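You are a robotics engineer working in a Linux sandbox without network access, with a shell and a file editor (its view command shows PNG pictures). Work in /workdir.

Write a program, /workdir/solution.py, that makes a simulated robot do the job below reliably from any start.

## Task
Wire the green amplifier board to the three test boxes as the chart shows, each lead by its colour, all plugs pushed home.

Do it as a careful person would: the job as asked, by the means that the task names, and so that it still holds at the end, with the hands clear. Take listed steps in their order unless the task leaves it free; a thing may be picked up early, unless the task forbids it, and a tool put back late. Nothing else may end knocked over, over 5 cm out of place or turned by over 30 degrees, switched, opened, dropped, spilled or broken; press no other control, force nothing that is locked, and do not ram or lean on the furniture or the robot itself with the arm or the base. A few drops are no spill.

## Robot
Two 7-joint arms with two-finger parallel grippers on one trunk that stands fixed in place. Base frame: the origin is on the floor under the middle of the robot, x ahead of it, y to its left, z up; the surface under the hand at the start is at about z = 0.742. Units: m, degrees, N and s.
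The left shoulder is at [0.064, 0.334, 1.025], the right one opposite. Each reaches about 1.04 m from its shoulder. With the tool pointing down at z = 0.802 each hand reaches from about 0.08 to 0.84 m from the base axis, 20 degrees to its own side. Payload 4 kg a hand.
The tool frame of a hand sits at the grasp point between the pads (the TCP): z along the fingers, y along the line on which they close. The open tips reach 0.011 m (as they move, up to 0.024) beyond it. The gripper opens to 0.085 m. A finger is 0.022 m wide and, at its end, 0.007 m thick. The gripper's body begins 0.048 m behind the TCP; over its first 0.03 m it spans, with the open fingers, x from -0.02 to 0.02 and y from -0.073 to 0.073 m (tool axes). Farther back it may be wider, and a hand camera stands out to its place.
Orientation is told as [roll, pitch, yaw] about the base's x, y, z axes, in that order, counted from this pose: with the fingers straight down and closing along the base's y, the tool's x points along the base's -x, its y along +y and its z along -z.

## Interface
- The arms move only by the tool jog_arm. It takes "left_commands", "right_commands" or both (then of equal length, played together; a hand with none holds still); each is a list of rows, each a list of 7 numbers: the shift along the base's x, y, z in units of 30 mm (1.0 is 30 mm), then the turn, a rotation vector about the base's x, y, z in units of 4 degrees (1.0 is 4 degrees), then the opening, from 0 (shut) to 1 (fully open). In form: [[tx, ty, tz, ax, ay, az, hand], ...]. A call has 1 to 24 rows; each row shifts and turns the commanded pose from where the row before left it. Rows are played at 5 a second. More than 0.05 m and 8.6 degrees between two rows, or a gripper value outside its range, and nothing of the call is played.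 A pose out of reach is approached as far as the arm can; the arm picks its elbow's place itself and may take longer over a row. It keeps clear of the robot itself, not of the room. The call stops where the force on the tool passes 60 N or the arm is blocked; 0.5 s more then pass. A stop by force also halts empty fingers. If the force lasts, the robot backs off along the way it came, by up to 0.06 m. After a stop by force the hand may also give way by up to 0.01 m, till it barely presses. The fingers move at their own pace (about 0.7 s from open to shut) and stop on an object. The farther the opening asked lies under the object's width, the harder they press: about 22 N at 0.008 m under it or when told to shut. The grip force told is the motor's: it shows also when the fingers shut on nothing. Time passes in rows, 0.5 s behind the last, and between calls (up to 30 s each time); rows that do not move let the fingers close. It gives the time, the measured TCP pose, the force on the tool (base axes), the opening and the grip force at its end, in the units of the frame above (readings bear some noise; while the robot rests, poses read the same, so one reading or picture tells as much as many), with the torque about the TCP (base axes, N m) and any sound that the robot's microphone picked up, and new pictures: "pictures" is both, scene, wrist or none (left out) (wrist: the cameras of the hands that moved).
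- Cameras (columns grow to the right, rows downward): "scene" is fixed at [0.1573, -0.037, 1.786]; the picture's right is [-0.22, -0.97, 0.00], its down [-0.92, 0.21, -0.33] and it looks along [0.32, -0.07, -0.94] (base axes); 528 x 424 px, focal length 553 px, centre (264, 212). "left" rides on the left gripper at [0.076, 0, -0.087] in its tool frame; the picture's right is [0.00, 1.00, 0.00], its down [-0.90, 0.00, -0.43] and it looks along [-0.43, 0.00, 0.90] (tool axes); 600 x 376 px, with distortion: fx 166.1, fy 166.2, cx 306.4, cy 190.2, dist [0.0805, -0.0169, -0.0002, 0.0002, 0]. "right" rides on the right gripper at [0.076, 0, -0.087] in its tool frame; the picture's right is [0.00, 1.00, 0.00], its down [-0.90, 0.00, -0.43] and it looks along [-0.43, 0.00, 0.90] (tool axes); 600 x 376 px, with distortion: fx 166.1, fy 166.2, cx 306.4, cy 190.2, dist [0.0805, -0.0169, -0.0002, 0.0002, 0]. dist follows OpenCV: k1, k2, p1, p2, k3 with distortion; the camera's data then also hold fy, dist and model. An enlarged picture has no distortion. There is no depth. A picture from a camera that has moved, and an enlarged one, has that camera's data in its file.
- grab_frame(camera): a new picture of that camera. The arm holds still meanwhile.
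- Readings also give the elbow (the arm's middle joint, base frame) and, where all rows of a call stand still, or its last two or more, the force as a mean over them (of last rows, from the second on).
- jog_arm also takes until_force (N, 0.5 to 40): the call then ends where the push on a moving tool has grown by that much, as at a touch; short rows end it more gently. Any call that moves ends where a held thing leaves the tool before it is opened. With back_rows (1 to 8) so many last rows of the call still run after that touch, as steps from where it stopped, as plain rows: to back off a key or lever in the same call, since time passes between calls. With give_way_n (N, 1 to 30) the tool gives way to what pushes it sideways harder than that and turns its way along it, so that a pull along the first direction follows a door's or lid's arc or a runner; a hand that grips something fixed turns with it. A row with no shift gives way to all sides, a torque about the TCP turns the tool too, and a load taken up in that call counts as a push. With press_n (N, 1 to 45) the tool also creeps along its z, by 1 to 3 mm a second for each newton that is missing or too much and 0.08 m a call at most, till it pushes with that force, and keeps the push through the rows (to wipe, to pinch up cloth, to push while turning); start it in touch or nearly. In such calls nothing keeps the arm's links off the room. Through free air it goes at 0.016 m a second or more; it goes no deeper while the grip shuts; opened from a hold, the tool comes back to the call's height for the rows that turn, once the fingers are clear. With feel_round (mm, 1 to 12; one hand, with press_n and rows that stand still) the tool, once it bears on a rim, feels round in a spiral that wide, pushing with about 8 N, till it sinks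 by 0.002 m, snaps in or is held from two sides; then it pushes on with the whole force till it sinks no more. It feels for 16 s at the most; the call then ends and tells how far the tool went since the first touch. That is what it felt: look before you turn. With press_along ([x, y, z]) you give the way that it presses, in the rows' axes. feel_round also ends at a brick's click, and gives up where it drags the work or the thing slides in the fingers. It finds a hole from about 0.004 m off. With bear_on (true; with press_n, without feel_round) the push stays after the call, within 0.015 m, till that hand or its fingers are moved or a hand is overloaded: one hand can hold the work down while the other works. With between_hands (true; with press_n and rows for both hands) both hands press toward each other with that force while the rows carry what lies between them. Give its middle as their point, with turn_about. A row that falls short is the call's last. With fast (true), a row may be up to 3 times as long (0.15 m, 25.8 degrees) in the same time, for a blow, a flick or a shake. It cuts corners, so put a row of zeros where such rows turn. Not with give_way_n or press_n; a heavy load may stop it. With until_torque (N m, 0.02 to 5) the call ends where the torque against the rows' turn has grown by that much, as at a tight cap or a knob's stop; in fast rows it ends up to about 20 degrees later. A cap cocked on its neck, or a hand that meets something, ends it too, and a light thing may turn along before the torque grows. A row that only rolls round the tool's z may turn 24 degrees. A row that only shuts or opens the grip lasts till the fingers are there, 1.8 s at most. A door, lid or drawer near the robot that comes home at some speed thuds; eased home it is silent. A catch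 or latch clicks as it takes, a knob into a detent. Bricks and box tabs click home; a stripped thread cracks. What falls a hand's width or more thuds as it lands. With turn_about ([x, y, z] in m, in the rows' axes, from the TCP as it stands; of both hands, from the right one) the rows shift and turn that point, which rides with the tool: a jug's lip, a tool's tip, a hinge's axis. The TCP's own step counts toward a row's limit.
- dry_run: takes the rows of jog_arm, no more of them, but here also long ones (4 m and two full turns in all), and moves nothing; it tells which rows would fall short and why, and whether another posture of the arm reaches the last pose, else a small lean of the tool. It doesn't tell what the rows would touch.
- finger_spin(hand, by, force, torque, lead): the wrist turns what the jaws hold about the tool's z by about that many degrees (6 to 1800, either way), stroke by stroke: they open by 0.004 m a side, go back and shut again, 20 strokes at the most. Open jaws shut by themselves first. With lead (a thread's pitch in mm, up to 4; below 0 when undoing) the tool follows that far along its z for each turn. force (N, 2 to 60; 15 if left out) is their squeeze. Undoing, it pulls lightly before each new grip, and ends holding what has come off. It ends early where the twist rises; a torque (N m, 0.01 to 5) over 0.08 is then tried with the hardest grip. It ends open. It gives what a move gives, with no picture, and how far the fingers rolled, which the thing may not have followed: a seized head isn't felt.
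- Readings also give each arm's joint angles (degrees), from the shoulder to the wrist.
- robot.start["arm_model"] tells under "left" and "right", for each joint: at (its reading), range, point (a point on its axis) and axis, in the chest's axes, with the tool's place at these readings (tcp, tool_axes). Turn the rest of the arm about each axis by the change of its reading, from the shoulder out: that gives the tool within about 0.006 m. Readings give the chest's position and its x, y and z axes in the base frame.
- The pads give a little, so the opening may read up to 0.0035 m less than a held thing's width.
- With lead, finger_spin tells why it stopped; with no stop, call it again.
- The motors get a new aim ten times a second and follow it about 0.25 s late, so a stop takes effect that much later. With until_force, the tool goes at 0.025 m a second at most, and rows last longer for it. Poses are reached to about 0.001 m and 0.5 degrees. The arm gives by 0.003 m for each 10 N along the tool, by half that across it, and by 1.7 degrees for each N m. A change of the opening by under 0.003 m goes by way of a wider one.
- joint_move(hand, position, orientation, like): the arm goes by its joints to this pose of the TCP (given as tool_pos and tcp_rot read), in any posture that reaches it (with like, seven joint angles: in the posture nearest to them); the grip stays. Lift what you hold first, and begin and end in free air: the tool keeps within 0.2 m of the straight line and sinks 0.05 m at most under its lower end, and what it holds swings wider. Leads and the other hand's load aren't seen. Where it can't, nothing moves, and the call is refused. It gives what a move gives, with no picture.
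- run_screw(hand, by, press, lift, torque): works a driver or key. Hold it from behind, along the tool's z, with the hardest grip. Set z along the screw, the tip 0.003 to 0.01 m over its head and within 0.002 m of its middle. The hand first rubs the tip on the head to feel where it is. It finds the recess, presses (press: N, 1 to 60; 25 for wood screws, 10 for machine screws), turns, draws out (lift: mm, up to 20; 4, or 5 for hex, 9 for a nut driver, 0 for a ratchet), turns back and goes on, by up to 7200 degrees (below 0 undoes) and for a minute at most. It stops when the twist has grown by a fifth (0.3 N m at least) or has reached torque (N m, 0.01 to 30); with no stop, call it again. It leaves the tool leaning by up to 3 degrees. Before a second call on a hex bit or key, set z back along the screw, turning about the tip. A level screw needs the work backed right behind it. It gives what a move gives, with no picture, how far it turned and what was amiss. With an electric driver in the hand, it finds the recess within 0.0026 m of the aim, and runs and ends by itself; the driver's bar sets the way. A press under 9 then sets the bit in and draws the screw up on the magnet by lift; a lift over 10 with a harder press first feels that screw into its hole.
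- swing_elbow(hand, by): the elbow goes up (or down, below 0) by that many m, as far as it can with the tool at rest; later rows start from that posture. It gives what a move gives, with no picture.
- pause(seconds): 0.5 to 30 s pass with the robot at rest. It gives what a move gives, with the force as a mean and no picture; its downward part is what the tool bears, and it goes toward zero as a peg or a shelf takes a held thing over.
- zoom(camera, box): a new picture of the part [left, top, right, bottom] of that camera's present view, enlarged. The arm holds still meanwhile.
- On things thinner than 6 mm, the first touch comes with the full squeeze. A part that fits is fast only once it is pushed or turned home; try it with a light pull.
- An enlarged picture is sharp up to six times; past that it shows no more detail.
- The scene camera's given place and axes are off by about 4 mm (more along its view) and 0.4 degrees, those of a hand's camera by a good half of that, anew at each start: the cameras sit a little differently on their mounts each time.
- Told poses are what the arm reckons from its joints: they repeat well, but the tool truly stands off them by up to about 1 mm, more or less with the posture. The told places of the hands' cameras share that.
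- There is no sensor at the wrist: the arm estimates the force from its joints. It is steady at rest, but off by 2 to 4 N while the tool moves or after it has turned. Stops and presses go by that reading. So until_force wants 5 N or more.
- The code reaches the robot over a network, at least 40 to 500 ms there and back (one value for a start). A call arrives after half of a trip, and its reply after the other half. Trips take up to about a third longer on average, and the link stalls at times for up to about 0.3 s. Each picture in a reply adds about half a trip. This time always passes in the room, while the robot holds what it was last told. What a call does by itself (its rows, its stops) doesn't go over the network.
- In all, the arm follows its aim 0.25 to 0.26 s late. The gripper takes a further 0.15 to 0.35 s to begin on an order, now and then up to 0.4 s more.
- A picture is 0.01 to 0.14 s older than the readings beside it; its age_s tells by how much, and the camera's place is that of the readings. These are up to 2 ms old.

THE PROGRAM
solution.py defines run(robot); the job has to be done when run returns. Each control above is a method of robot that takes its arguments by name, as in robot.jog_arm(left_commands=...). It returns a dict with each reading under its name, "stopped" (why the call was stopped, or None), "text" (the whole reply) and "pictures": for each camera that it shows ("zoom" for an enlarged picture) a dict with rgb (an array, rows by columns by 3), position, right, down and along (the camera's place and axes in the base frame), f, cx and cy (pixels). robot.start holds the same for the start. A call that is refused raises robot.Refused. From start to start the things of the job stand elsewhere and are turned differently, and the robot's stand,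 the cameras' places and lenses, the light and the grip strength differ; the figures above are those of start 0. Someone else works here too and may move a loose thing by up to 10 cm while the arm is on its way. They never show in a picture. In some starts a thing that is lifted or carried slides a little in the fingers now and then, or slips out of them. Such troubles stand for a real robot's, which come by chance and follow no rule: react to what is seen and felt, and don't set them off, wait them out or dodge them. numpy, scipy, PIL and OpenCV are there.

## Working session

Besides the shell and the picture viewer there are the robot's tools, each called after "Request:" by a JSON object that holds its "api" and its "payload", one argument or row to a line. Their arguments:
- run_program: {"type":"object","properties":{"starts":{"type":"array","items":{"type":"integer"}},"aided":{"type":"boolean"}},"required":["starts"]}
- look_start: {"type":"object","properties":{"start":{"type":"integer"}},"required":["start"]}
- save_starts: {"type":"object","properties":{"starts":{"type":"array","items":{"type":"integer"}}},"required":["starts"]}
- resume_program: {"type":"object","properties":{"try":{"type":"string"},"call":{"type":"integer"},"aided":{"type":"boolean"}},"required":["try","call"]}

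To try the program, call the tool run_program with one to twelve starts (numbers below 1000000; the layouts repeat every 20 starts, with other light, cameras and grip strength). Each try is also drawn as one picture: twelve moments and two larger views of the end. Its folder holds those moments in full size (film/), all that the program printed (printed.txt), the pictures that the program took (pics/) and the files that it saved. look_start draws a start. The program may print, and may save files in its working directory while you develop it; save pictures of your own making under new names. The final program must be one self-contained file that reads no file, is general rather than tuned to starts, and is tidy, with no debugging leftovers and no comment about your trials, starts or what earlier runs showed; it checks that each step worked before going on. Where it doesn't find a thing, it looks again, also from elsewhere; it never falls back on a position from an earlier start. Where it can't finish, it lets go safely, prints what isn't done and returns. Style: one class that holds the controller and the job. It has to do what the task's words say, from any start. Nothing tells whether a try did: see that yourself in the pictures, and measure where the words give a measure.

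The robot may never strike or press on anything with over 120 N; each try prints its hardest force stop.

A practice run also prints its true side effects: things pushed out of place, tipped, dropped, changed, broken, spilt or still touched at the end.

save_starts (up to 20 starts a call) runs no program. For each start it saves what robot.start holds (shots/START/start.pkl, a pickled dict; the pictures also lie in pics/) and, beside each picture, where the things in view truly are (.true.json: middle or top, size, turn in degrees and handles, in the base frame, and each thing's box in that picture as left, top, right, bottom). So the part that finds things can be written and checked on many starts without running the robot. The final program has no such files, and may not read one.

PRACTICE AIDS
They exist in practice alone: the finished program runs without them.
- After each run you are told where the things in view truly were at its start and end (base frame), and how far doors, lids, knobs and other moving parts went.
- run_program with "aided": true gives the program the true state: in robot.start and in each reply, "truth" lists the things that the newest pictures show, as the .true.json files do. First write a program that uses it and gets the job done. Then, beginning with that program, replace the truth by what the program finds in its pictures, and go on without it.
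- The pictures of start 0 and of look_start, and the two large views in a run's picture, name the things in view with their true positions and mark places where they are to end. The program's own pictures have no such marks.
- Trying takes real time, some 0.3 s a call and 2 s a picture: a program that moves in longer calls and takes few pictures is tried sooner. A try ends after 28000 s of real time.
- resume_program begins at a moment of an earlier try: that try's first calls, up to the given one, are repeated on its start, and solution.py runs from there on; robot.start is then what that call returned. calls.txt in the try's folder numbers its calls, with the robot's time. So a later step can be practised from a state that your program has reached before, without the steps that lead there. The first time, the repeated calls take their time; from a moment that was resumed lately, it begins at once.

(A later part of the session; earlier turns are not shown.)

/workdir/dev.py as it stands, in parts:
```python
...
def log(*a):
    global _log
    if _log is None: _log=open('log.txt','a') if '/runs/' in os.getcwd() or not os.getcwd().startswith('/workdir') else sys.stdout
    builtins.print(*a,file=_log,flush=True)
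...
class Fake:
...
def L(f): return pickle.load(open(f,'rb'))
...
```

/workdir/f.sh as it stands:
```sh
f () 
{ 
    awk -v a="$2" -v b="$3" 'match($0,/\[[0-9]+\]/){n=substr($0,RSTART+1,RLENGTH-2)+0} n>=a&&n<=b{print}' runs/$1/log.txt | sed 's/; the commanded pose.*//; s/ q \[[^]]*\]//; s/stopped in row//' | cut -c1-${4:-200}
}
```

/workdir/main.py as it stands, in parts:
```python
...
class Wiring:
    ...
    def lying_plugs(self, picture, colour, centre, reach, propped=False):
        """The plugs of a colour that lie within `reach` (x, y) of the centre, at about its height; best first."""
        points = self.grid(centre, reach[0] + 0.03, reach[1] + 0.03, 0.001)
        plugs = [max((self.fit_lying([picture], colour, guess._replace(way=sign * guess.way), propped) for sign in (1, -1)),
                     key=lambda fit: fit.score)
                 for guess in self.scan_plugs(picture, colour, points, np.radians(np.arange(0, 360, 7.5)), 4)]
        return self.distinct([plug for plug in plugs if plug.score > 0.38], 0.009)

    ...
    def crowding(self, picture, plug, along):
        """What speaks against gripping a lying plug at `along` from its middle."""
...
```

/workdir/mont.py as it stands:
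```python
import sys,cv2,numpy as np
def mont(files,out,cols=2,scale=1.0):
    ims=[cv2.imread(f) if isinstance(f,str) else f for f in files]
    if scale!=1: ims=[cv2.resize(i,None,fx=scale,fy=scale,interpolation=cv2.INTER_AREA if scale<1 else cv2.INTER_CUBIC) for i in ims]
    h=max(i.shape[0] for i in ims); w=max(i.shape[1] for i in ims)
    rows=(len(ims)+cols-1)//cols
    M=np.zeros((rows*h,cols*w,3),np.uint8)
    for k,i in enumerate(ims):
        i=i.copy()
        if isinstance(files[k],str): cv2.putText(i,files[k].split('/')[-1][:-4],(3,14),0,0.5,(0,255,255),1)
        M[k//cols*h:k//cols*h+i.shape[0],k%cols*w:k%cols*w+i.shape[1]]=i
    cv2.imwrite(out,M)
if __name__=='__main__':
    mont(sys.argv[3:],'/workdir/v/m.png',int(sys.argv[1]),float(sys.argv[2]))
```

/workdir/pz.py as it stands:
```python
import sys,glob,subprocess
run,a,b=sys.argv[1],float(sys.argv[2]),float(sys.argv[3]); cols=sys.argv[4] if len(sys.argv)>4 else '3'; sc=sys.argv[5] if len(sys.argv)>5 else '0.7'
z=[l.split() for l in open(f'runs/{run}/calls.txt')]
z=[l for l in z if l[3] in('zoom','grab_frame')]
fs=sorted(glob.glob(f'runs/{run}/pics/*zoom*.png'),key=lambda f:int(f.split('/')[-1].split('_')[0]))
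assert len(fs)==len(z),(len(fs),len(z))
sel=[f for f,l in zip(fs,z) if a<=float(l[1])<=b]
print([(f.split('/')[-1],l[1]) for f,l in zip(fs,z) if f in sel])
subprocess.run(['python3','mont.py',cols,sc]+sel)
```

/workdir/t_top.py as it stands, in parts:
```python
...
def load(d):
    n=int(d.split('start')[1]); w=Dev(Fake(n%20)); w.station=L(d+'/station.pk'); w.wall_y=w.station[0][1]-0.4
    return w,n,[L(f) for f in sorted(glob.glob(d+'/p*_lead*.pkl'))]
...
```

View /workdir/v/m.png

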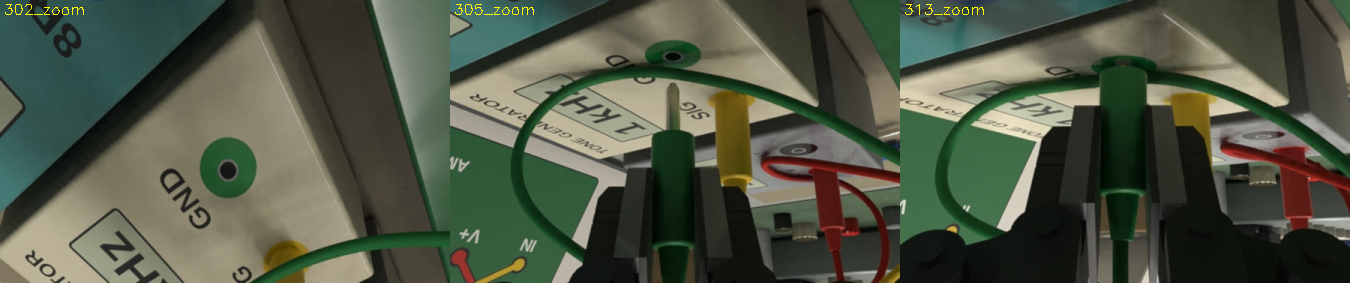

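```bash
cd /workdir && for r in 020_start2 020_start5 020_start7 020_start17 $(cd runs; ls -d 01[5-7]_*); do echo "== $r"; grep -E "NOTE.*(pressed|stands|STEP.*(box|board) )" runs/$r/log.txt | tr -d '[]' | awk '/pressed/{printf "%s:%.1f%s ",$4,$5*1000,substr($6,1,1)} /stands/{printf "dz%.1f ", $(NF)*1000} /STEP/{print substr($4,1,3),substr($5,1,3),substr($6,1,1)}' | tr '\n' ';'; echo; done; . ./f.sh; f 020_start2 275 300 170 | grep -A3 -E "depth"
```

```text
== 020_start2
21:17.0T dz-0.2 red boa T;21:17.3T dz0.1 red box T;21:17.5T dz-1.8 yel boa T;yel box F;21:17.4T dz-1.5 yel boa T;21:18.0T dz-0.9 yel box T;21:17.4T dz-0.5 gre boa T;21:18.1T dz-1.4 gre box T;21:18.1T dz0.1 blu boa T;21:17.9T dz-1.1 blu box T;21:17.4T dz-0.5 whi boa T;21:17.5T dz-1.3 whi box T;21:16.6T dz-0.4 bla boa T;21:17.9T dz14.3 bla box T;
== 020_start5
21:17.7T dz0.3 red boa T;21:20.6T dz-0.2 red box T;21:17.6T dz-1.9 yel boa T;21:18.3T dz-1.4 yel box T;21:17.7T dz0.0 gre boa T;21:15.7F 27:16.9T dz2.0 gre box T;21:16.8T dz-0.3 blu boa T;21:18.6T dz-1.4 blu box T;21:17.3T dz-1.8 whi boa T;21:15.5F 27:21.3T dz2.4 whi box T;bla boa F;bla boa F;21:11.9F 27:23.0T dz0.0 bla boa T;21:15.0F 27:18.1T dz1.3 bla box T;
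== 020_start7
21:17.5T dz-0.7 red boa T;21:17.8T dz-1.8 red box T;21:18.1T dz-0.5 yel boa T;21:18.2T dz-1.3 yel box T;21:17.3T dz-0.3 gre boa T;21:18.5T dz-1.0 gre box T;21:20.0T dz-0.4 blu boa T;21:17.9T dz-1.5 blu box T;21:17.5T dz0.2 whi boa T;21:18.9T dz-2.3 whi box T;21:18.5T dz-0.2 bla boa T;bla box F;21:17.6T dz-1.5 bla box T;
== 020_start17
21:8.5F 27:20.3F dz5.2 yel boa F;yel boa F;21:20.9T dz0.1 yel boa T;21:18.2T dz-1.5 yel box T;21:18.2T dz0.0 gre boa T;21:18.3T dz-1.4 gre box T;
== 015_start13

== 016_start13

== 017_start0
21:18.7T dz-1.7 red boa T;21:19.4T dz-1.7 red box T;21:18.2T dz0.2 bla boa T;21:16.9T dz-1.1 bla box T;21:17.5T dz-2.0 yel boa T;21:17.8T dz-0.7 yel box T;21:18.0T dz-0.8 gre boa T;21:15.6T dz2.9 gre box T;21:18.1T dz-1.6 blu boa T;21:18.6T dz-1.4 blu box T;
== 017_start14
21:18.3T dz-0.2 bla boa T;21:16.8T dz-0.7 bla box T;21:17.5T dz-2.0 yel boa T;21:18.9T dz-1.3 yel box T;21:14.3F 27:19.8T dz-0.1 gre boa T;21:18.8T dz-1.3 gre box T;21:18.3T dz-0.4 blu boa T;21:18.0T dz-1.6 blu box T;
== 017_start2
21:18.1T dz-0.4 bla boa T;21:17.3T dz-1.1 bla box T;21:16.7T dz-0.0 yel boa T;21:17.1T dz-0.8 yel box T;21:18.1T dz0.1 gre boa T;21:18.5T dz-1.6 gre box T;21:17.8T dz-0.0 blu boa T;21:17.4T dz-0.1 blu box T;
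== 017_start9
21:16.8T dz0.2 red boa T;red box F;21:17.9T dz-0.4 bla boa T;21:17.4T dz-1.7 bla box T;
NOTE [281] depth 0.0049
  [282] t917.3 jog_arm l [0.4429, -0.0495, 0.8104] [-0.4, -36.0, -11.1] F [-1.1, 3.5, 20.0] gap 0.0118 
   HEARD snap
NOTE [282] pressed 21 0.0174 True
--
NOTE [294] depth 0.0055
  [295] t945.3 jog_arm r [0.5166, -0.0956, 0.8306] [-0.1, -38.0, 61.6] F [-4.1, -2.1, 21.1] gap 0.0118 
   HEARD snap
NOTE [295] pressed 21 0.0181 True
```

```bash
cd /workdir && ls runs/020_start5/film; python3 - <<'E'
import cv2,numpy as np,glob
ims=[]
for s in (2,5,7):
    im=cv2.imread(f'runs/020_start{s}/film.png'); ims.append(im[600:,:640])
import os
for s in (2,5,7):
    print([ (f.split('/')[-1],cv2.imread(f).shape) for f in sorted(glob.glob(f'runs/020_start{s}/film/*'))[-3:]])
E
python3 pz.py 020_start5 925 950 3 0.75; cp v/m.png v/a.png; python3 pz.py 020_start5 1225 1247 3 0.75; python3 -c "
import cv2,numpy as np
a=cv2.imread('/workdir/v/a.png');b=cv2.imread('/workdir/v/m.png');cv2.imwrite('/workdir/v/m.png',np.vstack([a,b]))"
```

```text
00_0s.png
01_50s.png
02_98s.png
03_149s.png
04_205s.png
05_296s.png
06_366s.png
07_540s.png
08_744s.png
09_939s.png
10_1100s.png
11_1246s.png
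[('09_1097s.png', (400, 640, 3)), ('10_1285s.png', (400, 640, 3)), ('11_1501s.png', (400, 640, 3))]
[('09_939s.png', (400, 640, 3)), ('10_1100s.png', (400, 640, 3)), ('11_1246s.png', (400, 640, 3))]
[('09_962s.png', (400, 640, 3)), ('10_1137s.png', (400, 640, 3)), ('11_1303s.png', (400, 640, 3))]
[('487_zoom.png', '931.6'), ('490_zoom.png', '934.9'), ('498_zoom.png', '946.1')]
[('646_zoom.png', '1227.0'), ('653_zoom.png', '1237.8')]
```

View /workdir/v/m.png

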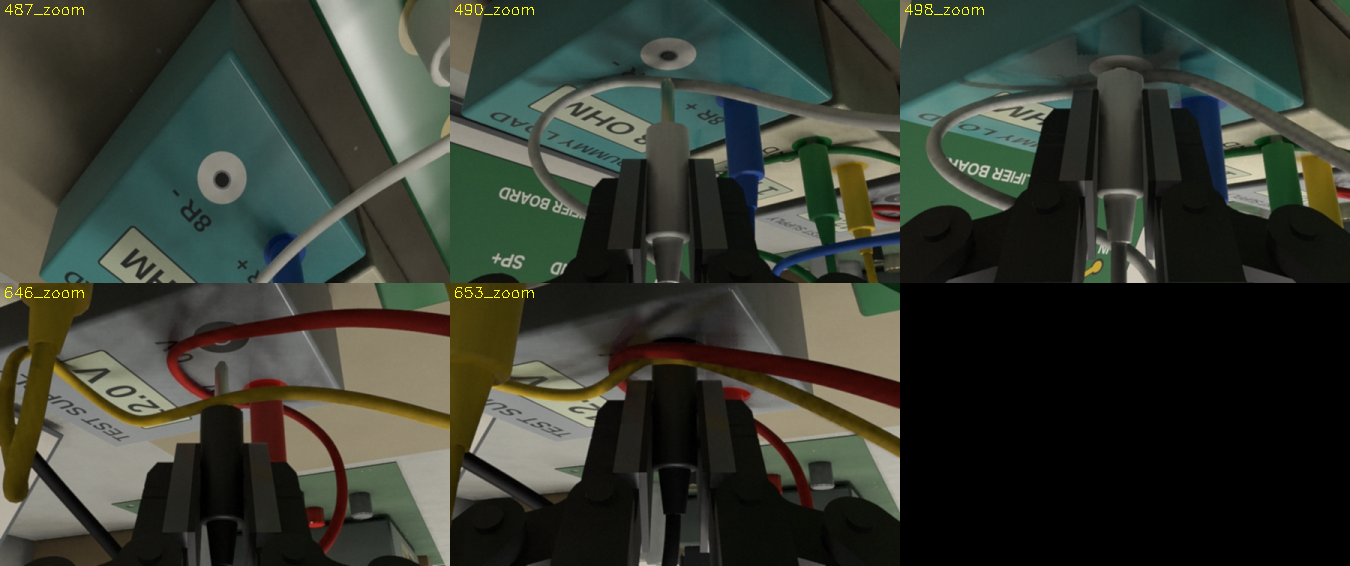

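```bash
cd /workdir && cat > boxviews.py <<'E'
import sys,glob,subprocess,re,json,numpy as np
sel=[]
for run in sys.argv[3:]:
    z=[l.split() for l in open(f'runs/{run}/calls.txt')]; z=[l for l in z if l[3] in('zoom','grab_frame')]
    fs=sorted(glob.glob(f'runs/{run}/pics/*zoom*.png'),key=lambda f:int(f.split('/')[-1].split('_')[0]))
    t=0; inbox=False; last=None
    for l in open(f'runs/{run}/log.txt'):
        m=re.search(r'\] t([\d.]+) ',l)
        if m: t=float(m.group(1))
        if l.startswith('>> plug_in'): inbox=sys.argv[1] in l; last=None
        if inbox and 'NOTE' in l and (' grip ' in l if sys.argv[2]=='low' else ' stands ' in l) and last is None: last=t
        if inbox and l.startswith('<< plug_in True'):
            sel.append([f for f,q in zip(fs,z) if float(q[1])>=last][0]); inbox=False
subprocess.run(['python3','mont.py','6','0.52']+sel)
E
python3 boxviews.py box low 020_start2 020_start5 020_start7
```

```text
(no output)
```

View /workdir/v/m.png

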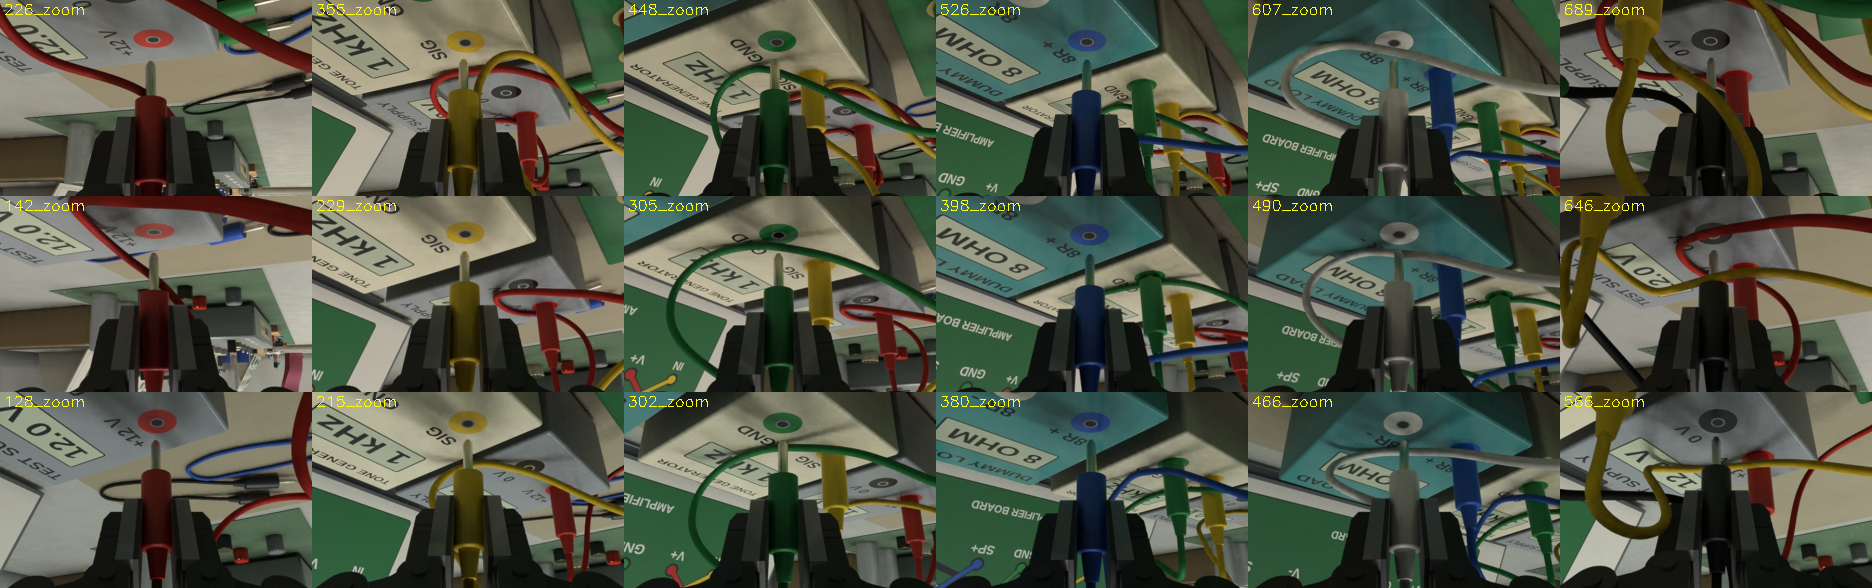

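```bash
cd /workdir && . ./f.sh; f 020_start5 388 461 150 | grep -E "NOTE|truth" | sed 's/was.*//' | awk '/truth/{if(!(k++%2))print;next}{print}' | head -60;  python3 pz.py 020_start5 1075 1215 6 0.52 >/dev/null
```

```text
      truth [([0.588, -0.135, 0.892], 2, 52.0), ([0.628, -0.279, 0.895], 20, 29.0)]
NOTE [392] ring [-0.7081  0.5983  0.    ] 0.9495
NOTE [394] ring [-0.2761  0.2531  0.    ] 0.9329
NOTE [394] grip left 0.4924 [0.0023 0.0014 0.022 ] [-0.6007  0.0026 -0.7994] 36.9229 0.0082 
NOTE [396] depth 0.0028
      truth [([0.547, -0.127, 0.805], 3, 52.0), ([0.627, -0.278, 0.895], 20, 28.0)]
NOTE [396] grip left 0.4906 [0.0024 0.0014 0.0217] [-0.5976 -0.003  -0.8018] 36.7009 0.0080 
NOTE [396] missed by [-0.0034  0.0007  0.    ] [ 0.001  -0.0002 -0.0026]
NOTE [399] depth -0.0008
NOTE [399] grip left 0.4584 [0.0038 0.0017 0.0195] [-0.6387 -0.0083 -0.7694] 39.6948 0.0069 
NOTE [399] missed by [-0.0013  0.0004  0.    ] [ 0.0001  0.0002 -0.0009]
NOTE [402] depth -0.0003
      truth [([0.551, -0.128, 0.806], 3, 52.0), ([0.627, -0.278, 0.895], 20, 29.0)]
NOTE [402] grip left 0.4510 [0.0036 0.0015 0.0198] [-0.6718 -0.0083 -0.7407] 42.2090 0.0069 
NOTE [402] missed by [-0.0013  0.0001  0.    ] [-0.0003 -0.0001 -0.0006]
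NOTE [405] depth -0.0003
NOTE [405] grip left 0.4667 [0.0034 0.0014 0.0203] [-0.6879 -0.0114 -0.7258] 43.4639 0.0071 
NOTE [405] missed by [-0.0008 -0.0003  0.    ] [ 0.     -0.0005 -0.0005]
NOTE [408] STEP black board False {'left': 'upright', 'right': 'upright'}
      truth [([0.589, -0.134, 0.892], 9, 53.0), ([0.628, -0.278, 0.895], 20, 29.0)]
NOTE [409] ring [-0.2234  0.1898  0.    ] 0.9452
NOTE [412] ring [-0.4512  0.0313  0.    ] 0.9144
NOTE [412] grip left 0.5226 [0.0015 0.0015 0.0239] [-0.6463  0.0015 -0.7631] 40.2625 0.0088 
NOTE [423] depth 0.0040
      truth [([0.546, -0.126, 0.804], 6, 52.0), ([0.628, -0.278, 0.895], 20, 29.0)]
NOTE [423] grip left 0.4854 [0.0018 0.0015 0.0233] [-0.6788 -0.0032 -0.7343] 42.7541 0.0082 
NOTE [423] missed by [-0.0069  0.0018  0.    ] [-0.0001  0.0004 -0.0037]
NOTE [426] depth -0.0016
NOTE [426] grip left 0.4874 [0.0022 0.0015 0.0226] [-0.6401 -0.0006 -0.7683] 39.7958 0.0082 
NOTE [426] missed by [ 0.0039 -0.0002  0.    ] [ 0.0073 -0.0009 -0.0018]
NOTE [429] depth 0.0011
      truth [([0.548, -0.127, 0.805], 6, 52.0), ([0.628, -0.278, 0.895], 20, 29.0)]
NOTE [429] grip left 0.4677 [0.0036 0.0016 0.019 ] [-0.5747 -0.0069 -0.8184] 35.0770 0.0067 
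NOTE [429] missed by [-0.0002  0.0004  0.    ] [ 0.0017  0.     -0.001 ]
NOTE [432] depth 0.0004
NOTE [432] grip left 0.4688 [0.0045 0.0019 0.0183] [-0.5462 -0.0043 -0.8376] 33.1091 0.0067 
NOTE [432] missed by [-0.0011  0.0002  0.    ] [ 0.0014 -0.0002 -0.0013]
NOTE [435] STEP black board False {'left': 'upright', 'right': 'upright'}
      truth [([0.59, -0.135, 0.889], 1, 52.0), ([0.628, -0.278, 0.895], 20, 29.0)]
NOTE [436] ring [-0.1703 -0.1539  0.    ] 0.9413
NOTE [439] ring [0.0275 0.3061 0.    ] 0.9281
NOTE [439] grip left 0.5051 [0.002  0.0014 0.0221] [-0.6108  0.0005 -0.7918] 37.6476 0.0080 
NOTE [450] depth 0.0019
      truth [([0.545, -0.126, 0.806], 5, 48.0), ([0.627, -0.278, 0.895], 20, 29.0)]
NOTE [450] grip left 0.4491 [0.0037 0.001  0.0199] [-0.6981 -0.0027 -0.716 ] 44.2784 0.0070 
NOTE [450] missed by [-0.0076  0.0016  0.    ] [-0.0059  0.0013 -0.001 ]
NOTE [453] depth 0.0056
NOTE [454] pressed 21 0.0119 False
NOTE [455] pressed 27 0.0230 True
NOTE [457] stands 0.4076 [0.0001 0.0004 0.    ]
NOTE [461] STEP black board True {'left': None, 'right': 'upright'}
```

View /workdir/v/m.png

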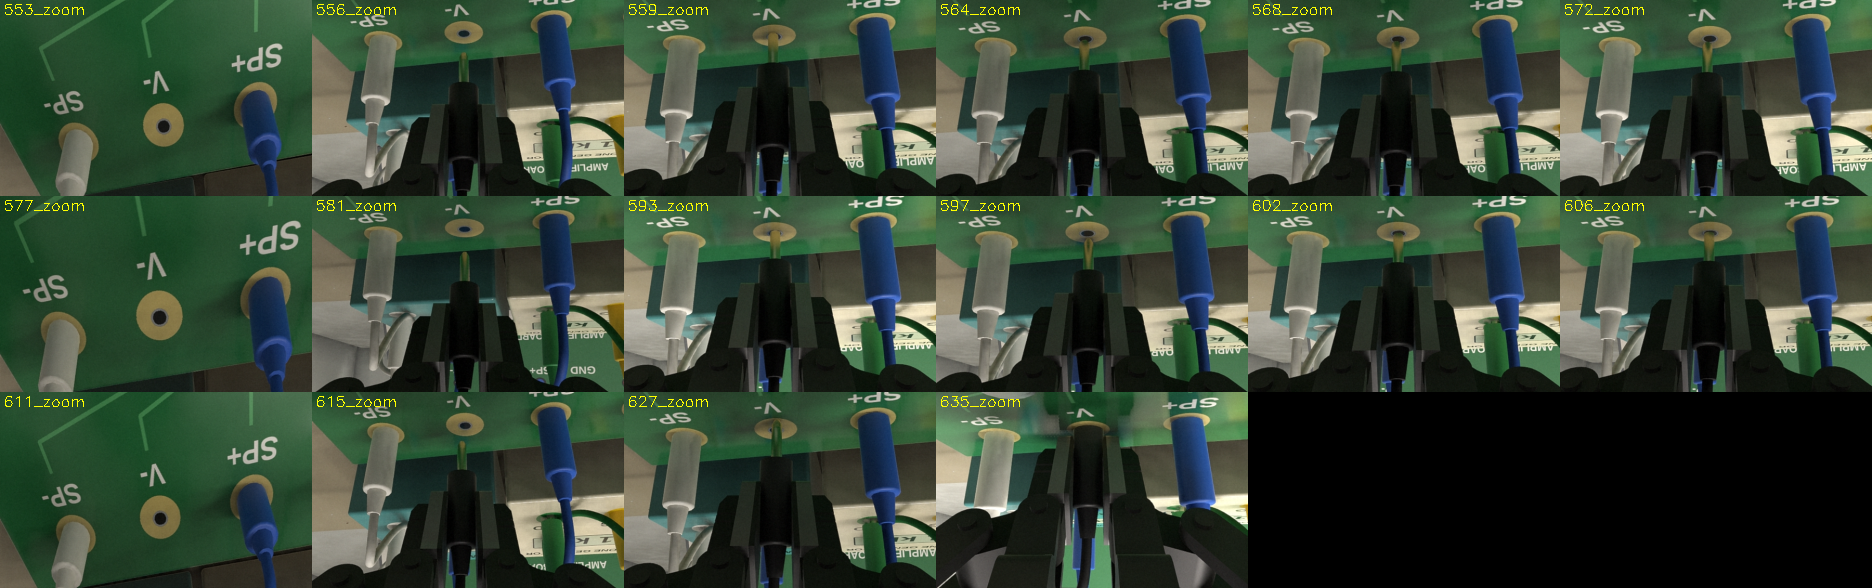

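```bash
cd /workdir && . ./f.sh; f 020_start17 342 354 170 | grep -v "jog_arm r" | awk '/truth/{if(!(k++%6))print;next}{print}' | head -24; f 020_start17 445 450 170; python3 pz.py 020_start17 1540 1560 3 0.6; cp v/m.png v/a.png; python3 pz.py 020_start17 1906 1927 3 0.6; python3 -c "
import cv2,numpy as np
a=cv2.imread('/workdir/v/a.png');b=cv2.imread('/workdir/v/m.png');cv2.imwrite('/workdir/v/m.png',np.vstack([a,b]))"
```

```text
<< plug_in True cpu 1.8
NOTE [342] STEP yellow box True {'left': None, 'right': None}
>> pick [green] [342]
<< spot_lead Plug(0.59,[0.6767 0.1011 0.748 ],[0.934 0.356 0.   ]) cpu 16.9
  [343] t1559.3 jog_arm l [0.6773, 0.1014, 0.9065] [0.4, 0.2, 12.0] F [2.9, 0.3, -1.8] gap 0.0185 
      truth [([0.664, 0.132, 0.747], 90, 111.0), ([0.676, 0.098, 0.747], 90, 111.0)]
  [344] t1566.1 jog_arm l [0.6285, 0.1211, 0.8942] [-0.4, -10.2, 21.3] F [2.8, 0.9, -2.1] gap 0.0185 
  [345] t1567.3 jog_arm l [0.6402, 0.1232, 0.8234] [-0.1, -9.9, 21.2] F [2.3, 2.0, -1.1] gap 0.0185 
NOTE [345] lying Plug(0.27,[0.6662 0.1347 0.748 ],[0.93  0.368 0.   ]) -0.0150
<< pick False cpu 22.9
NOTE [345] STEP green pick False {'left': None, 'right': None}
  [346] t1569.1 jog_arm l [0.64, 0.1233, 0.9328] [-0.2, -10.0, 21.2] F [3.0, 0.4, -2.6] gap 0.0185 
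  [347] t1571.9 jog_arm l [0.4599, 0.3799, 1.0989] [0.1, -14.8, 39.1] F [2.7, 1.9, -2.5] gap 0.0185 
>> pick [green] [347]
  [348] t1574.8 jog_arm l [0.5447, 0.133, 1.0126] [0.2, -10.3, 10.1] F [0.6, -0.9, -1.4] gap 0.0185 
  [349] t1578.3 jog_arm l [0.4599, 0.3791, 1.0984] [-0.1, -14.8, 39.4] F [2.4, 1.8, -2.6] gap 0.0185 
      truth [([0.664, 0.132, 0.747], 90, 111.0), ([0.676, 0.098, 0.747], 90, 111.0)]
<< spot_lead Plug(0.58,[0.6772 0.1012 0.748 ],[0.934 0.356 0.   ]) cpu 18.5
  [352] t1604.2 jog_arm l [0.6766, 0.1027, 0.909] [0.0, -0.1, 12.5] F [1.9, -0.1, -1.8] gap 0.0185 
  [353] t1609.4 jog_arm l [0.6564, 0.1304, 0.8925] [0.0, -10.0, 21.5] F [1.8, 0.2, -2.3] gap 0.0185 
  [354] t1611.1 jog_arm l [0.6677, 0.1343, 0.8231] [0.3, -10.1, 21.3] F [1.4, 1.5, -0.9] gap 0.0185 
NOTE [354] lying Plug(0.25,[0.6675 0.1334 0.748 ],[0.903 0.429 0.   ]) 0.0150
<< pick False cpu 22.9
NOTE [354] STEP green pick False {'left': None, 'right': None}
  [445] t1905.8 jog_arm r [0.4402, -0.3127, 1.1697] [0.3, -15.4, 36.3] F [2.1, 0.3, -0.5] gap 0.0241 
<< plug_in True cpu 1.7
NOTE [445] STEP green box True {'left': None, 'right': None}
>> pick [blue] [445]
<< spot_lead Plug(0.42,[0.5426 0.1818 0.748 ],[0.972 0.233 0.   ]) cpu 6.7
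  [446] t1915.7 jog_arm l [0.5419, 0.1832, 0.9094] [0.0, -0.1, 15.3] F [4.0, 0.5, -1.8] gap 0.0196 
      truth [([0.548, 0.198, 0.748], 89, 112.0), ([0.541, 0.181, 0.748], 90, 104.0)]
  [447] t1921.8 jog_arm l [0.5294, 0.1787, 0.8922] [0.1, 0.0, 14.3] F [4.2, 0.8, -0.7] gap 0.0196 
  [448] t1922.8 jog_arm l [0.5294, 0.1796, 0.8238] [0.1, 0.0, 14.4] F [2.4, 1.5, -0.7] gap 0.0196 
      truth [([0.548, 0.198, 0.748], 89, 112.0), ([0.541, 0.181, 0.748], 90, 104.0)]
NOTE [448] lying Plug(0.59,[0.5442 0.183  0.748 ],[0.969 0.246 0.   ]) -0.0150
  [449] t1925.4 jog_arm l [0.5294, 0.1789, 0.7879] [0.1, 0.1, 14.3] F [-0.1, -1.3, 0.8] gap 0.0196 
  [450] t1927.0 jog_arm l [0.5304, 0.1788, 0.7763] [0.2, 0.0, 14.4] F [1.4, 0.3, 0.0] gap 0.0196 STOP  4 (left hand): the force on the tool changed by as much as was aske
<< pick False cpu 11.8
NOTE [450] STEP blue pick False {'left': None, 'right': None}
[('636_zoom.png', '1559.4')]
[('796_zoom.png', '1915.7'), ('800_zoom.png', '1922.9')]
```

View /workdir/v/m.png

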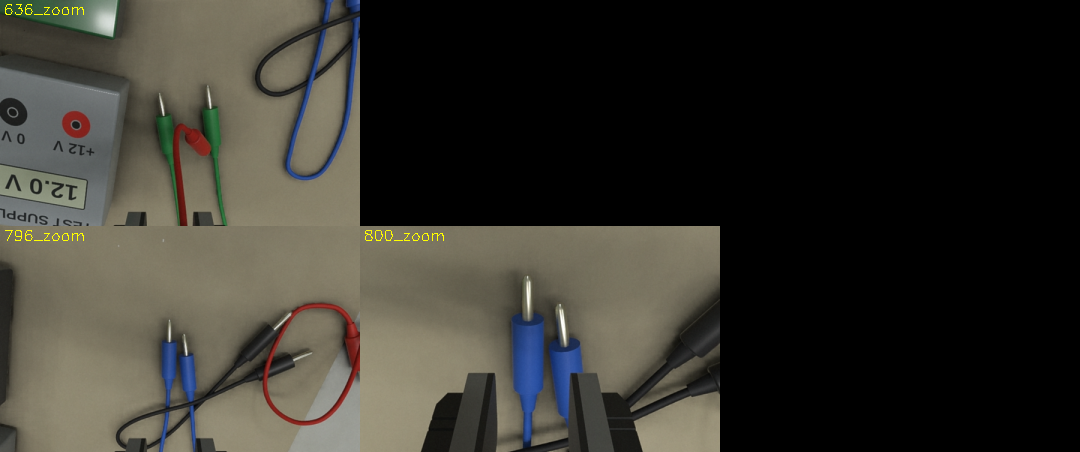

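```bash
cd /workdir && for s in 2 5 7; do echo "== $s"; grep -E "NOTE.*(grip|STEP|lying)" runs/020_start$s/log.txt | sed 's/\[[^]]*\]//g' | awk '/grip/{printf "%s%.0f ",substr($3,1,1),$5} /lying/{printf "[%s] ",$NF} /STEP/{printf "%s%s| ",substr($4,1,3),($5=="False"?"!":""); if($4=="box"&&$5=="True")print $3}'; done; . ./f.sh; f 020_start2 168 186 150 | grep -vE "^(>>|<<)" | sed 's/was.*//'
```

```text
== 2
[0.0050] pic| l36 tak!| let| tak!| tak!| [0.0150] pic| r43 tak| let| l36 tak| l37 boa| r42 r46 r40 box| red
[0] pic| l36 tak| let| r46 tak| l34 boa| r51 box!| unp| r36 tak| l35 boa| r36 box| yellow
[0.0150] pic| r36 tak| let| l36 tak| l35 boa| r38 box| green
[0.0150] pic| r36 tak| let| l35 tak| l36 boa| r38 box| blue
[0.0150] pic| l35 tak| let| r35 tak| l35 boa| r36 box| white
[-0.0150] pic| r36 tak| let| l34 tak| l35 l31 boa| r38 box| black
== 5
[-0.0150] pic| l37 tak| let| r48 tak| l38 l37 l36 boa| r50 box| red
[-0.0150] pic| l37 tak| let| r36 tak| l34 boa| r36 box| yellow
[0.0150] pic| r41 tak| let| l37 tak| l37 boa| r42 box| green
[-0.0150] pic| r37 tak| let| l36 tak| l37 l38 l40 l36 boa| r39 box| blue
[0.0150] pic| l35 tak| let| r36 tak| l36 l35 l34 boa| r36 box| white
[0.0150] pic| r37 tak| let| l36 tak| l37 l37 l40 l42 l43 boa!| l40 l43 l40 l35 l33 boa!| l38 l44 boa| r36 box| black
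== 7
[-0.0150] pic| l36 tak| let| r35 tak| l36 boa| r36 box| red
[-0.0150] pic| l36 tak| let| r36 tak| l36 boa| r38 box| yellow
[0.0100] pic| r41 tak| let| l36 tak| l37 l37 l35 boa| r42 box| green
[0.0100] pic| r42 tak| let| l34 tak| l33 boa| r42 box| blue
[0] pic| l36 tak| let| r35 tak| l35 boa| r36 box| white
[-0.0150] pic| r36 tak| let| l35 tak| l35 boa| r37 r38 r36 r33 r33 box!| r34 box| black
  [168] t583.0 jog_arm r [0.5055, 0.0814, 0.9414] [-16.8, -28.6, 96.3] F [4.0, 0.7, -0.1] gap 0.0507 
  [169] t584.8 jog_arm r [0.5054, 0.0812, 0.9414] [-16.8, -28.6, 96.3] F [4.6, 0.9, 0.1] gap 0.0115 
      truth [([0.511, 0.083, 0.921], 21, 112.0), ([0.478, 0.112, 1.152], 19, 104.0)]
NOTE [169] grip right 0.5686 [0.0053 0.     0.0192] [-0.7229 -0.0017 -0.6909] 46.2984 0.0076 
  [170] t587.6 swing_elbow l [0.4789, 0.112, 1.1751] [-0.2, -15.1, 7.8] F [-0.9, 0.0, 1.2] gap 0.0118 
  [171] t590.0 jog_arm l [0.4841, 0.1397, 1.0998] [-0.1, -14.9, 10.0] F [-1.0, 0.5, 2.0] gap 0.0118 
  [171] t590.0 jog_arm r [0.563, 0.0705, 0.9522] [-8.1, -27.1, 89.7] F [4.1, 0.4, 0.8] gap 0.0115 
  [172] t591.6 jog_arm l [0.4904, 0.1706, 1.0207] [0.1, -14.8, 11.9] F [-0.7, 0.0, 1.8] gap 0.0118 
  [172] t591.6 jog_arm r [0.6206, 0.06, 0.9612] [0.0, -25.1, 83.3] F [2.2, 2.2, 0.9] gap 0.0115 
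NOTE [172] STEP yellow take True {'left': 'upright', 'right': 'upright'}
  [173] t593.4 jog_arm l [0.4855, 0.096, 0.9676] [-0.6, -25.3, 3.7] F [-0.7, 1.8, 2.3] gap 0.0118 
  [173] t593.4 jog_arm r [0.5748, -0.0312, 0.9397] [0.5, -19.9, 69.9] F [2.6, 1.5, -1.3] gap 0.0115 
  [174] t594.5 swing_elbow l [0.4853, 0.0957, 0.9675] [-0.6, -25.2, 3.7] F [-0.5, 1.2, 2.0] gap 0.0118 
  [175] t597.0 jog_arm l [0.4807, 0.0237, 0.9135] [0.6, -36.0, -6.0] F [-1.2, 0.1, 2.2] gap 0.0118 
  [175] t597.0 jog_arm r [0.5298, -0.1242, 0.9169] [-0.2, -14.8, 57.4] F [0.7, 0.1, -1.3] gap 0.0115 
      truth [([0.528, -0.127, 0.896], 30, 88.0), ([0.488, 0.023, 0.892], 2, 91.0)]
NOTE [175] ring [0.388  0.0598 0.    ] 0.9578
  [176] t599.1 jog_arm l [0.4404, 0.0259, 0.8884] [0.6, -36.0, -6.0] F [-0.5, 0.5, 2.6] gap 0.0118 
  [176] t599.1 jog_arm r [0.5315, -0.1246, 0.918] [0.2, -15.2, 57.3] F [0.7, 0.8, -2.2] gap 0.0115 
  [177] t601.6 jog_arm l [0.442, 0.0248, 0.8394] [0.7, -35.9, -6.0] F [-1.5, -0.1, 3.1] gap 0.0118 
  [177] t601.6 jog_arm r [0.5306, -0.1248, 0.9166] [0.2, -15.2, 56.8] F [1.5, 1.7, -0.4] gap 0.0115 
      truth [([0.529, -0.127, 0.896], 29, 88.0), ([0.449, 0.024, 0.818], 2, 91.0)]
NOTE [177] ring [ 0.2015 -0.0662  0.    ] 0.9362
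NOTE [177] grip left 0.5437 [0.0045 0.0006 0.0198] [-0.5649 -0.0029 -0.8252] 34.3947 0.0078 
  [178] t604.2 jog_arm l [0.443, 0.0259, 0.8332] [0.1, -34.5, -5.1] F [-1.9, 0.9, 2.9] gap 0.0118 
  [178] t604.2 jog_arm r [0.5305, -0.1245, 0.9175] [-0.2, -14.8, 57.5] F [-0.3, 2.1, -0.1] gap 0.0115 
  [179] t606.2 jog_arm l [0.4429, 0.0257, 0.8228] [0.1, -34.6, -5.1] F [0.8, -2.0, 2.5] gap 0.0118 
NOTE [179] depth 0.0053
  [180] t609.0 jog_arm l [0.443, 0.0256, 0.8106] [-0.1, -35.0, -5.0] F [-1.9, 1.3, 19.7] gap 0.0118 
   HEARD snap
NOTE [180] pressed 21 0.0175 True
  [181] t610.0 jog_arm l [0.4432, 0.0255, 0.8107] [0.1, -34.7, -5.1] F [2.0, -1.7, 2.2] gap 0.0118 
      truth [([0.529, -0.127, 0.897], 30, 88.0), ([0.45, 0.025, 0.789], 0, 92.0)]
NOTE [181] stands 0.4027 [-0.     -0.0001 -0.0018]
  [182] t612.8 jog_arm l [0.4423, 0.0255, 0.8088] [0.1, -34.7, -5.1] F [0.5, -0.9, -1.0] gap 0.0237 
  [183] t614.4 jog_arm l [0.4136, 0.0276, 0.85] [0.1, -34.7, -5.2] F [1.8, -1.3, -1.9] gap 0.0237 
  [184] t616.6 jog_arm l [0.4142, 0.0275, 0.9319] [0.1, -34.7, -5.1] F [1.4, -1.3, -0.9] gap 0.0237 
  [185] t619.8 jog_arm l [0.4599, 0.3806, 1.0996] [-0.3, -14.5, 39.3] F [1.0, -0.1, -1.7] gap 0.0237 
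NOTE [185] STEP yellow board True {'left': None, 'right': 'upright'}
  [186] t622.0 jog_arm r [0.533, -0.0231, 0.931] [-0.3, -46.2, 64.8] F [0.9, 1.4, -1.8] gap 0.0115 
      truth [([0.536, -0.016, 0.911], 2, 92.0), ([0.45, 0.025, 0.789], 0, 92.0)]
NOTE [186] ring [-0.1749  0.0274  0.    ] 0.8916
```

```bash
cd /workdir && cat >> dev.py <<'E'
def P(run,t):
    import glob,json
    z=[l.split() for l in open(f'/workdir/runs/{run}/calls.txt')]; z=[l for l in z if l[3] in('zoom','grab_frame')]
    fs=sorted(glob.glob(f'/workdir/runs/{run}/pics/*zoom*.png'),key=lambda f:int(f.split('/')[-1].split('_')[0]))
    f=[f for f,q in zip(fs,z) if float(q[1])>=t][0]
    p={k:np.array(v) if isinstance(v,list) else v for k,v in json.load(open(f[:-3]+'json')).items()}; p['rgb']=cv2.imread(f)[...,::-1].copy(); return p
E
cat > t_cr.py <<'E'
from dev import *
import re,glob
for run in ['020_start2','020_start5','020_start7','020_start17']:
    ls=open(f'runs/{run}/log.txt').read().split('\n'); w=Wiring(Fake(int(run.split('start')[1]))); w.__dict__.update(L(f'runs/{run}/state0030.pk')); w.tried_grips=[]; seen=set()
    for i,l in enumerate(ls):
        if l.startswith('>> pick'): col=l.split('[')[1][:-2]
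        m=re.match(r'<< spot_lead Plug\([\d.]+,\[(.*?)\]',l)
        if m and col not in seen:
            seen.add(col)
            c=np.array(m.group(1).split(),float); t=[float(re.search(r' t([\d.]+) ',x).group(1)) for x in ls[i+1:i+6] if re.search(r' t([\d.]+) ',x) and abs(float(x.split('[')[2].split(',')[2][:-2])-0.908)<0.01][0]
            p=P(run,t)
            for pl in w.lying_plugs(p,col,c,(0.06,0.06))[:2]:
                print(run[4:],col,np.round([w.crowding(p,pl,a)-4*abs(a)+0.3*pl.score for a in(-0.027,-0.015,-0.01,0,0.01,0.015)],2))
E
OMP_NUM_THREADS=1 python3 t_cr.py
```

```text
start2 red [0.15 0.26 0.28 0.25 0.08 0.09]
start2 red [0.23 0.25 0.26 0.24 0.26 0.27]
start2 yellow [0.06 0.11 0.15 0.19 0.18 0.17]
start2 yellow [0.05 0.11 0.14 0.18 0.16 0.15]
start2 green [0.08 0.19 0.28 0.83 0.82 0.36]
start2 green [0.16 0.17 0.18 0.2  0.16 0.14]
start2 blue [0.11 0.2  0.23 0.25 0.17 0.13]
start2 blue [0.08 0.15 0.18 0.22 0.17 0.14]
start2 white [0.14 0.28 0.34 0.39 0.27 0.23]
start2 white [1.09 1.03 1.   0.97 1.01 1.02]
start2 black [0.04 0.07 0.09 0.16 0.11 0.09]
start2 black [0.03 0.11 0.15 0.22 0.15 0.11]
start5 red [0.05 0.16 0.3  0.49 0.56 0.59]
start5 red [0.39 0.27 0.42 0.54 0.64 0.65]
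start5 yellow [0.06 0.15 0.28 0.57 0.81 0.91]
start5 yellow [0.1  0.53 0.65 0.87 0.72 0.6 ]
start5 green [0.11 0.13 0.16 0.19 0.15 0.13]
start5 green [0.1  0.24 0.27 0.28 0.23 0.22]
start5 blue [0.08 0.13 0.18 0.23 0.19 0.15]
start5 blue [0.24 0.12 0.16 0.24 0.22 0.19]
start5 white [0.13 0.4  0.53 0.62 0.45 0.33]
start5 white [0.05 0.13 0.16 0.2  0.14 0.1 ]
start5 black [0.07 0.11 0.13 0.16 0.12 0.09]
start5 black [0.06 0.13 0.16 0.18 0.11 0.08]
start7 red [0.06 0.14 0.22 0.72 0.28 0.16]
start7 red [0.08 0.19 0.24 0.79 0.32 0.2 ]
start7 yellow [0.11 0.56 0.7  0.69 0.64 0.39]
start7 yellow [0.07 0.16 0.35 0.69 0.67 0.6 ]
start7 green [0.04 0.13 0.15 0.15 0.09 0.1 ]
start7 green [0.04 0.1  0.13 0.15 0.08 0.07]
start7 blue [0.06 0.15 0.18 0.22 0.13 0.09]
start7 blue [0.06 0.11 0.13 0.14 0.11 0.1 ]
start7 white [0.18 0.39 0.48 0.59 0.5  0.41]
start7 white [0.07 0.08 0.1  0.13 0.1  0.08]
start7 black [0.1  0.18 0.22 0.38 0.22 0.15]
start7 black [0.05 0.1  0.14 0.22 0.17 0.14]
start17 red [0.07 0.12 0.14 0.24 0.15 0.1 ]
start17 red [0.08 0.19 0.26 0.37 0.27 0.2 ]
start17 yellow [0.07 0.1  0.12 0.13 0.12 0.12]
start17 yellow [0.04 0.11 0.1  0.1  0.07 0.07]
start17 green [0.12 0.23 0.67 0.87 0.86 0.83]
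start17 green [0.24 0.39 0.94 0.92 0.9  0.87]
start17 blue [0.13 0.42 0.88 0.96 0.96 0.96]
start17 blue [0.68 0.98 0.97 0.94 0.93 0.93]
start17 white [0.06 0.09 0.11 0.14 0.1  0.08]
start17 white [0.08 0.13 0.16 0.19 0.13 0.1 ]
start17 black [0.1  0.74 0.85 0.86 0.88 0.9 ]
start17 black [0.07 0.33 0.82 0.83 0.89 0.91]
```

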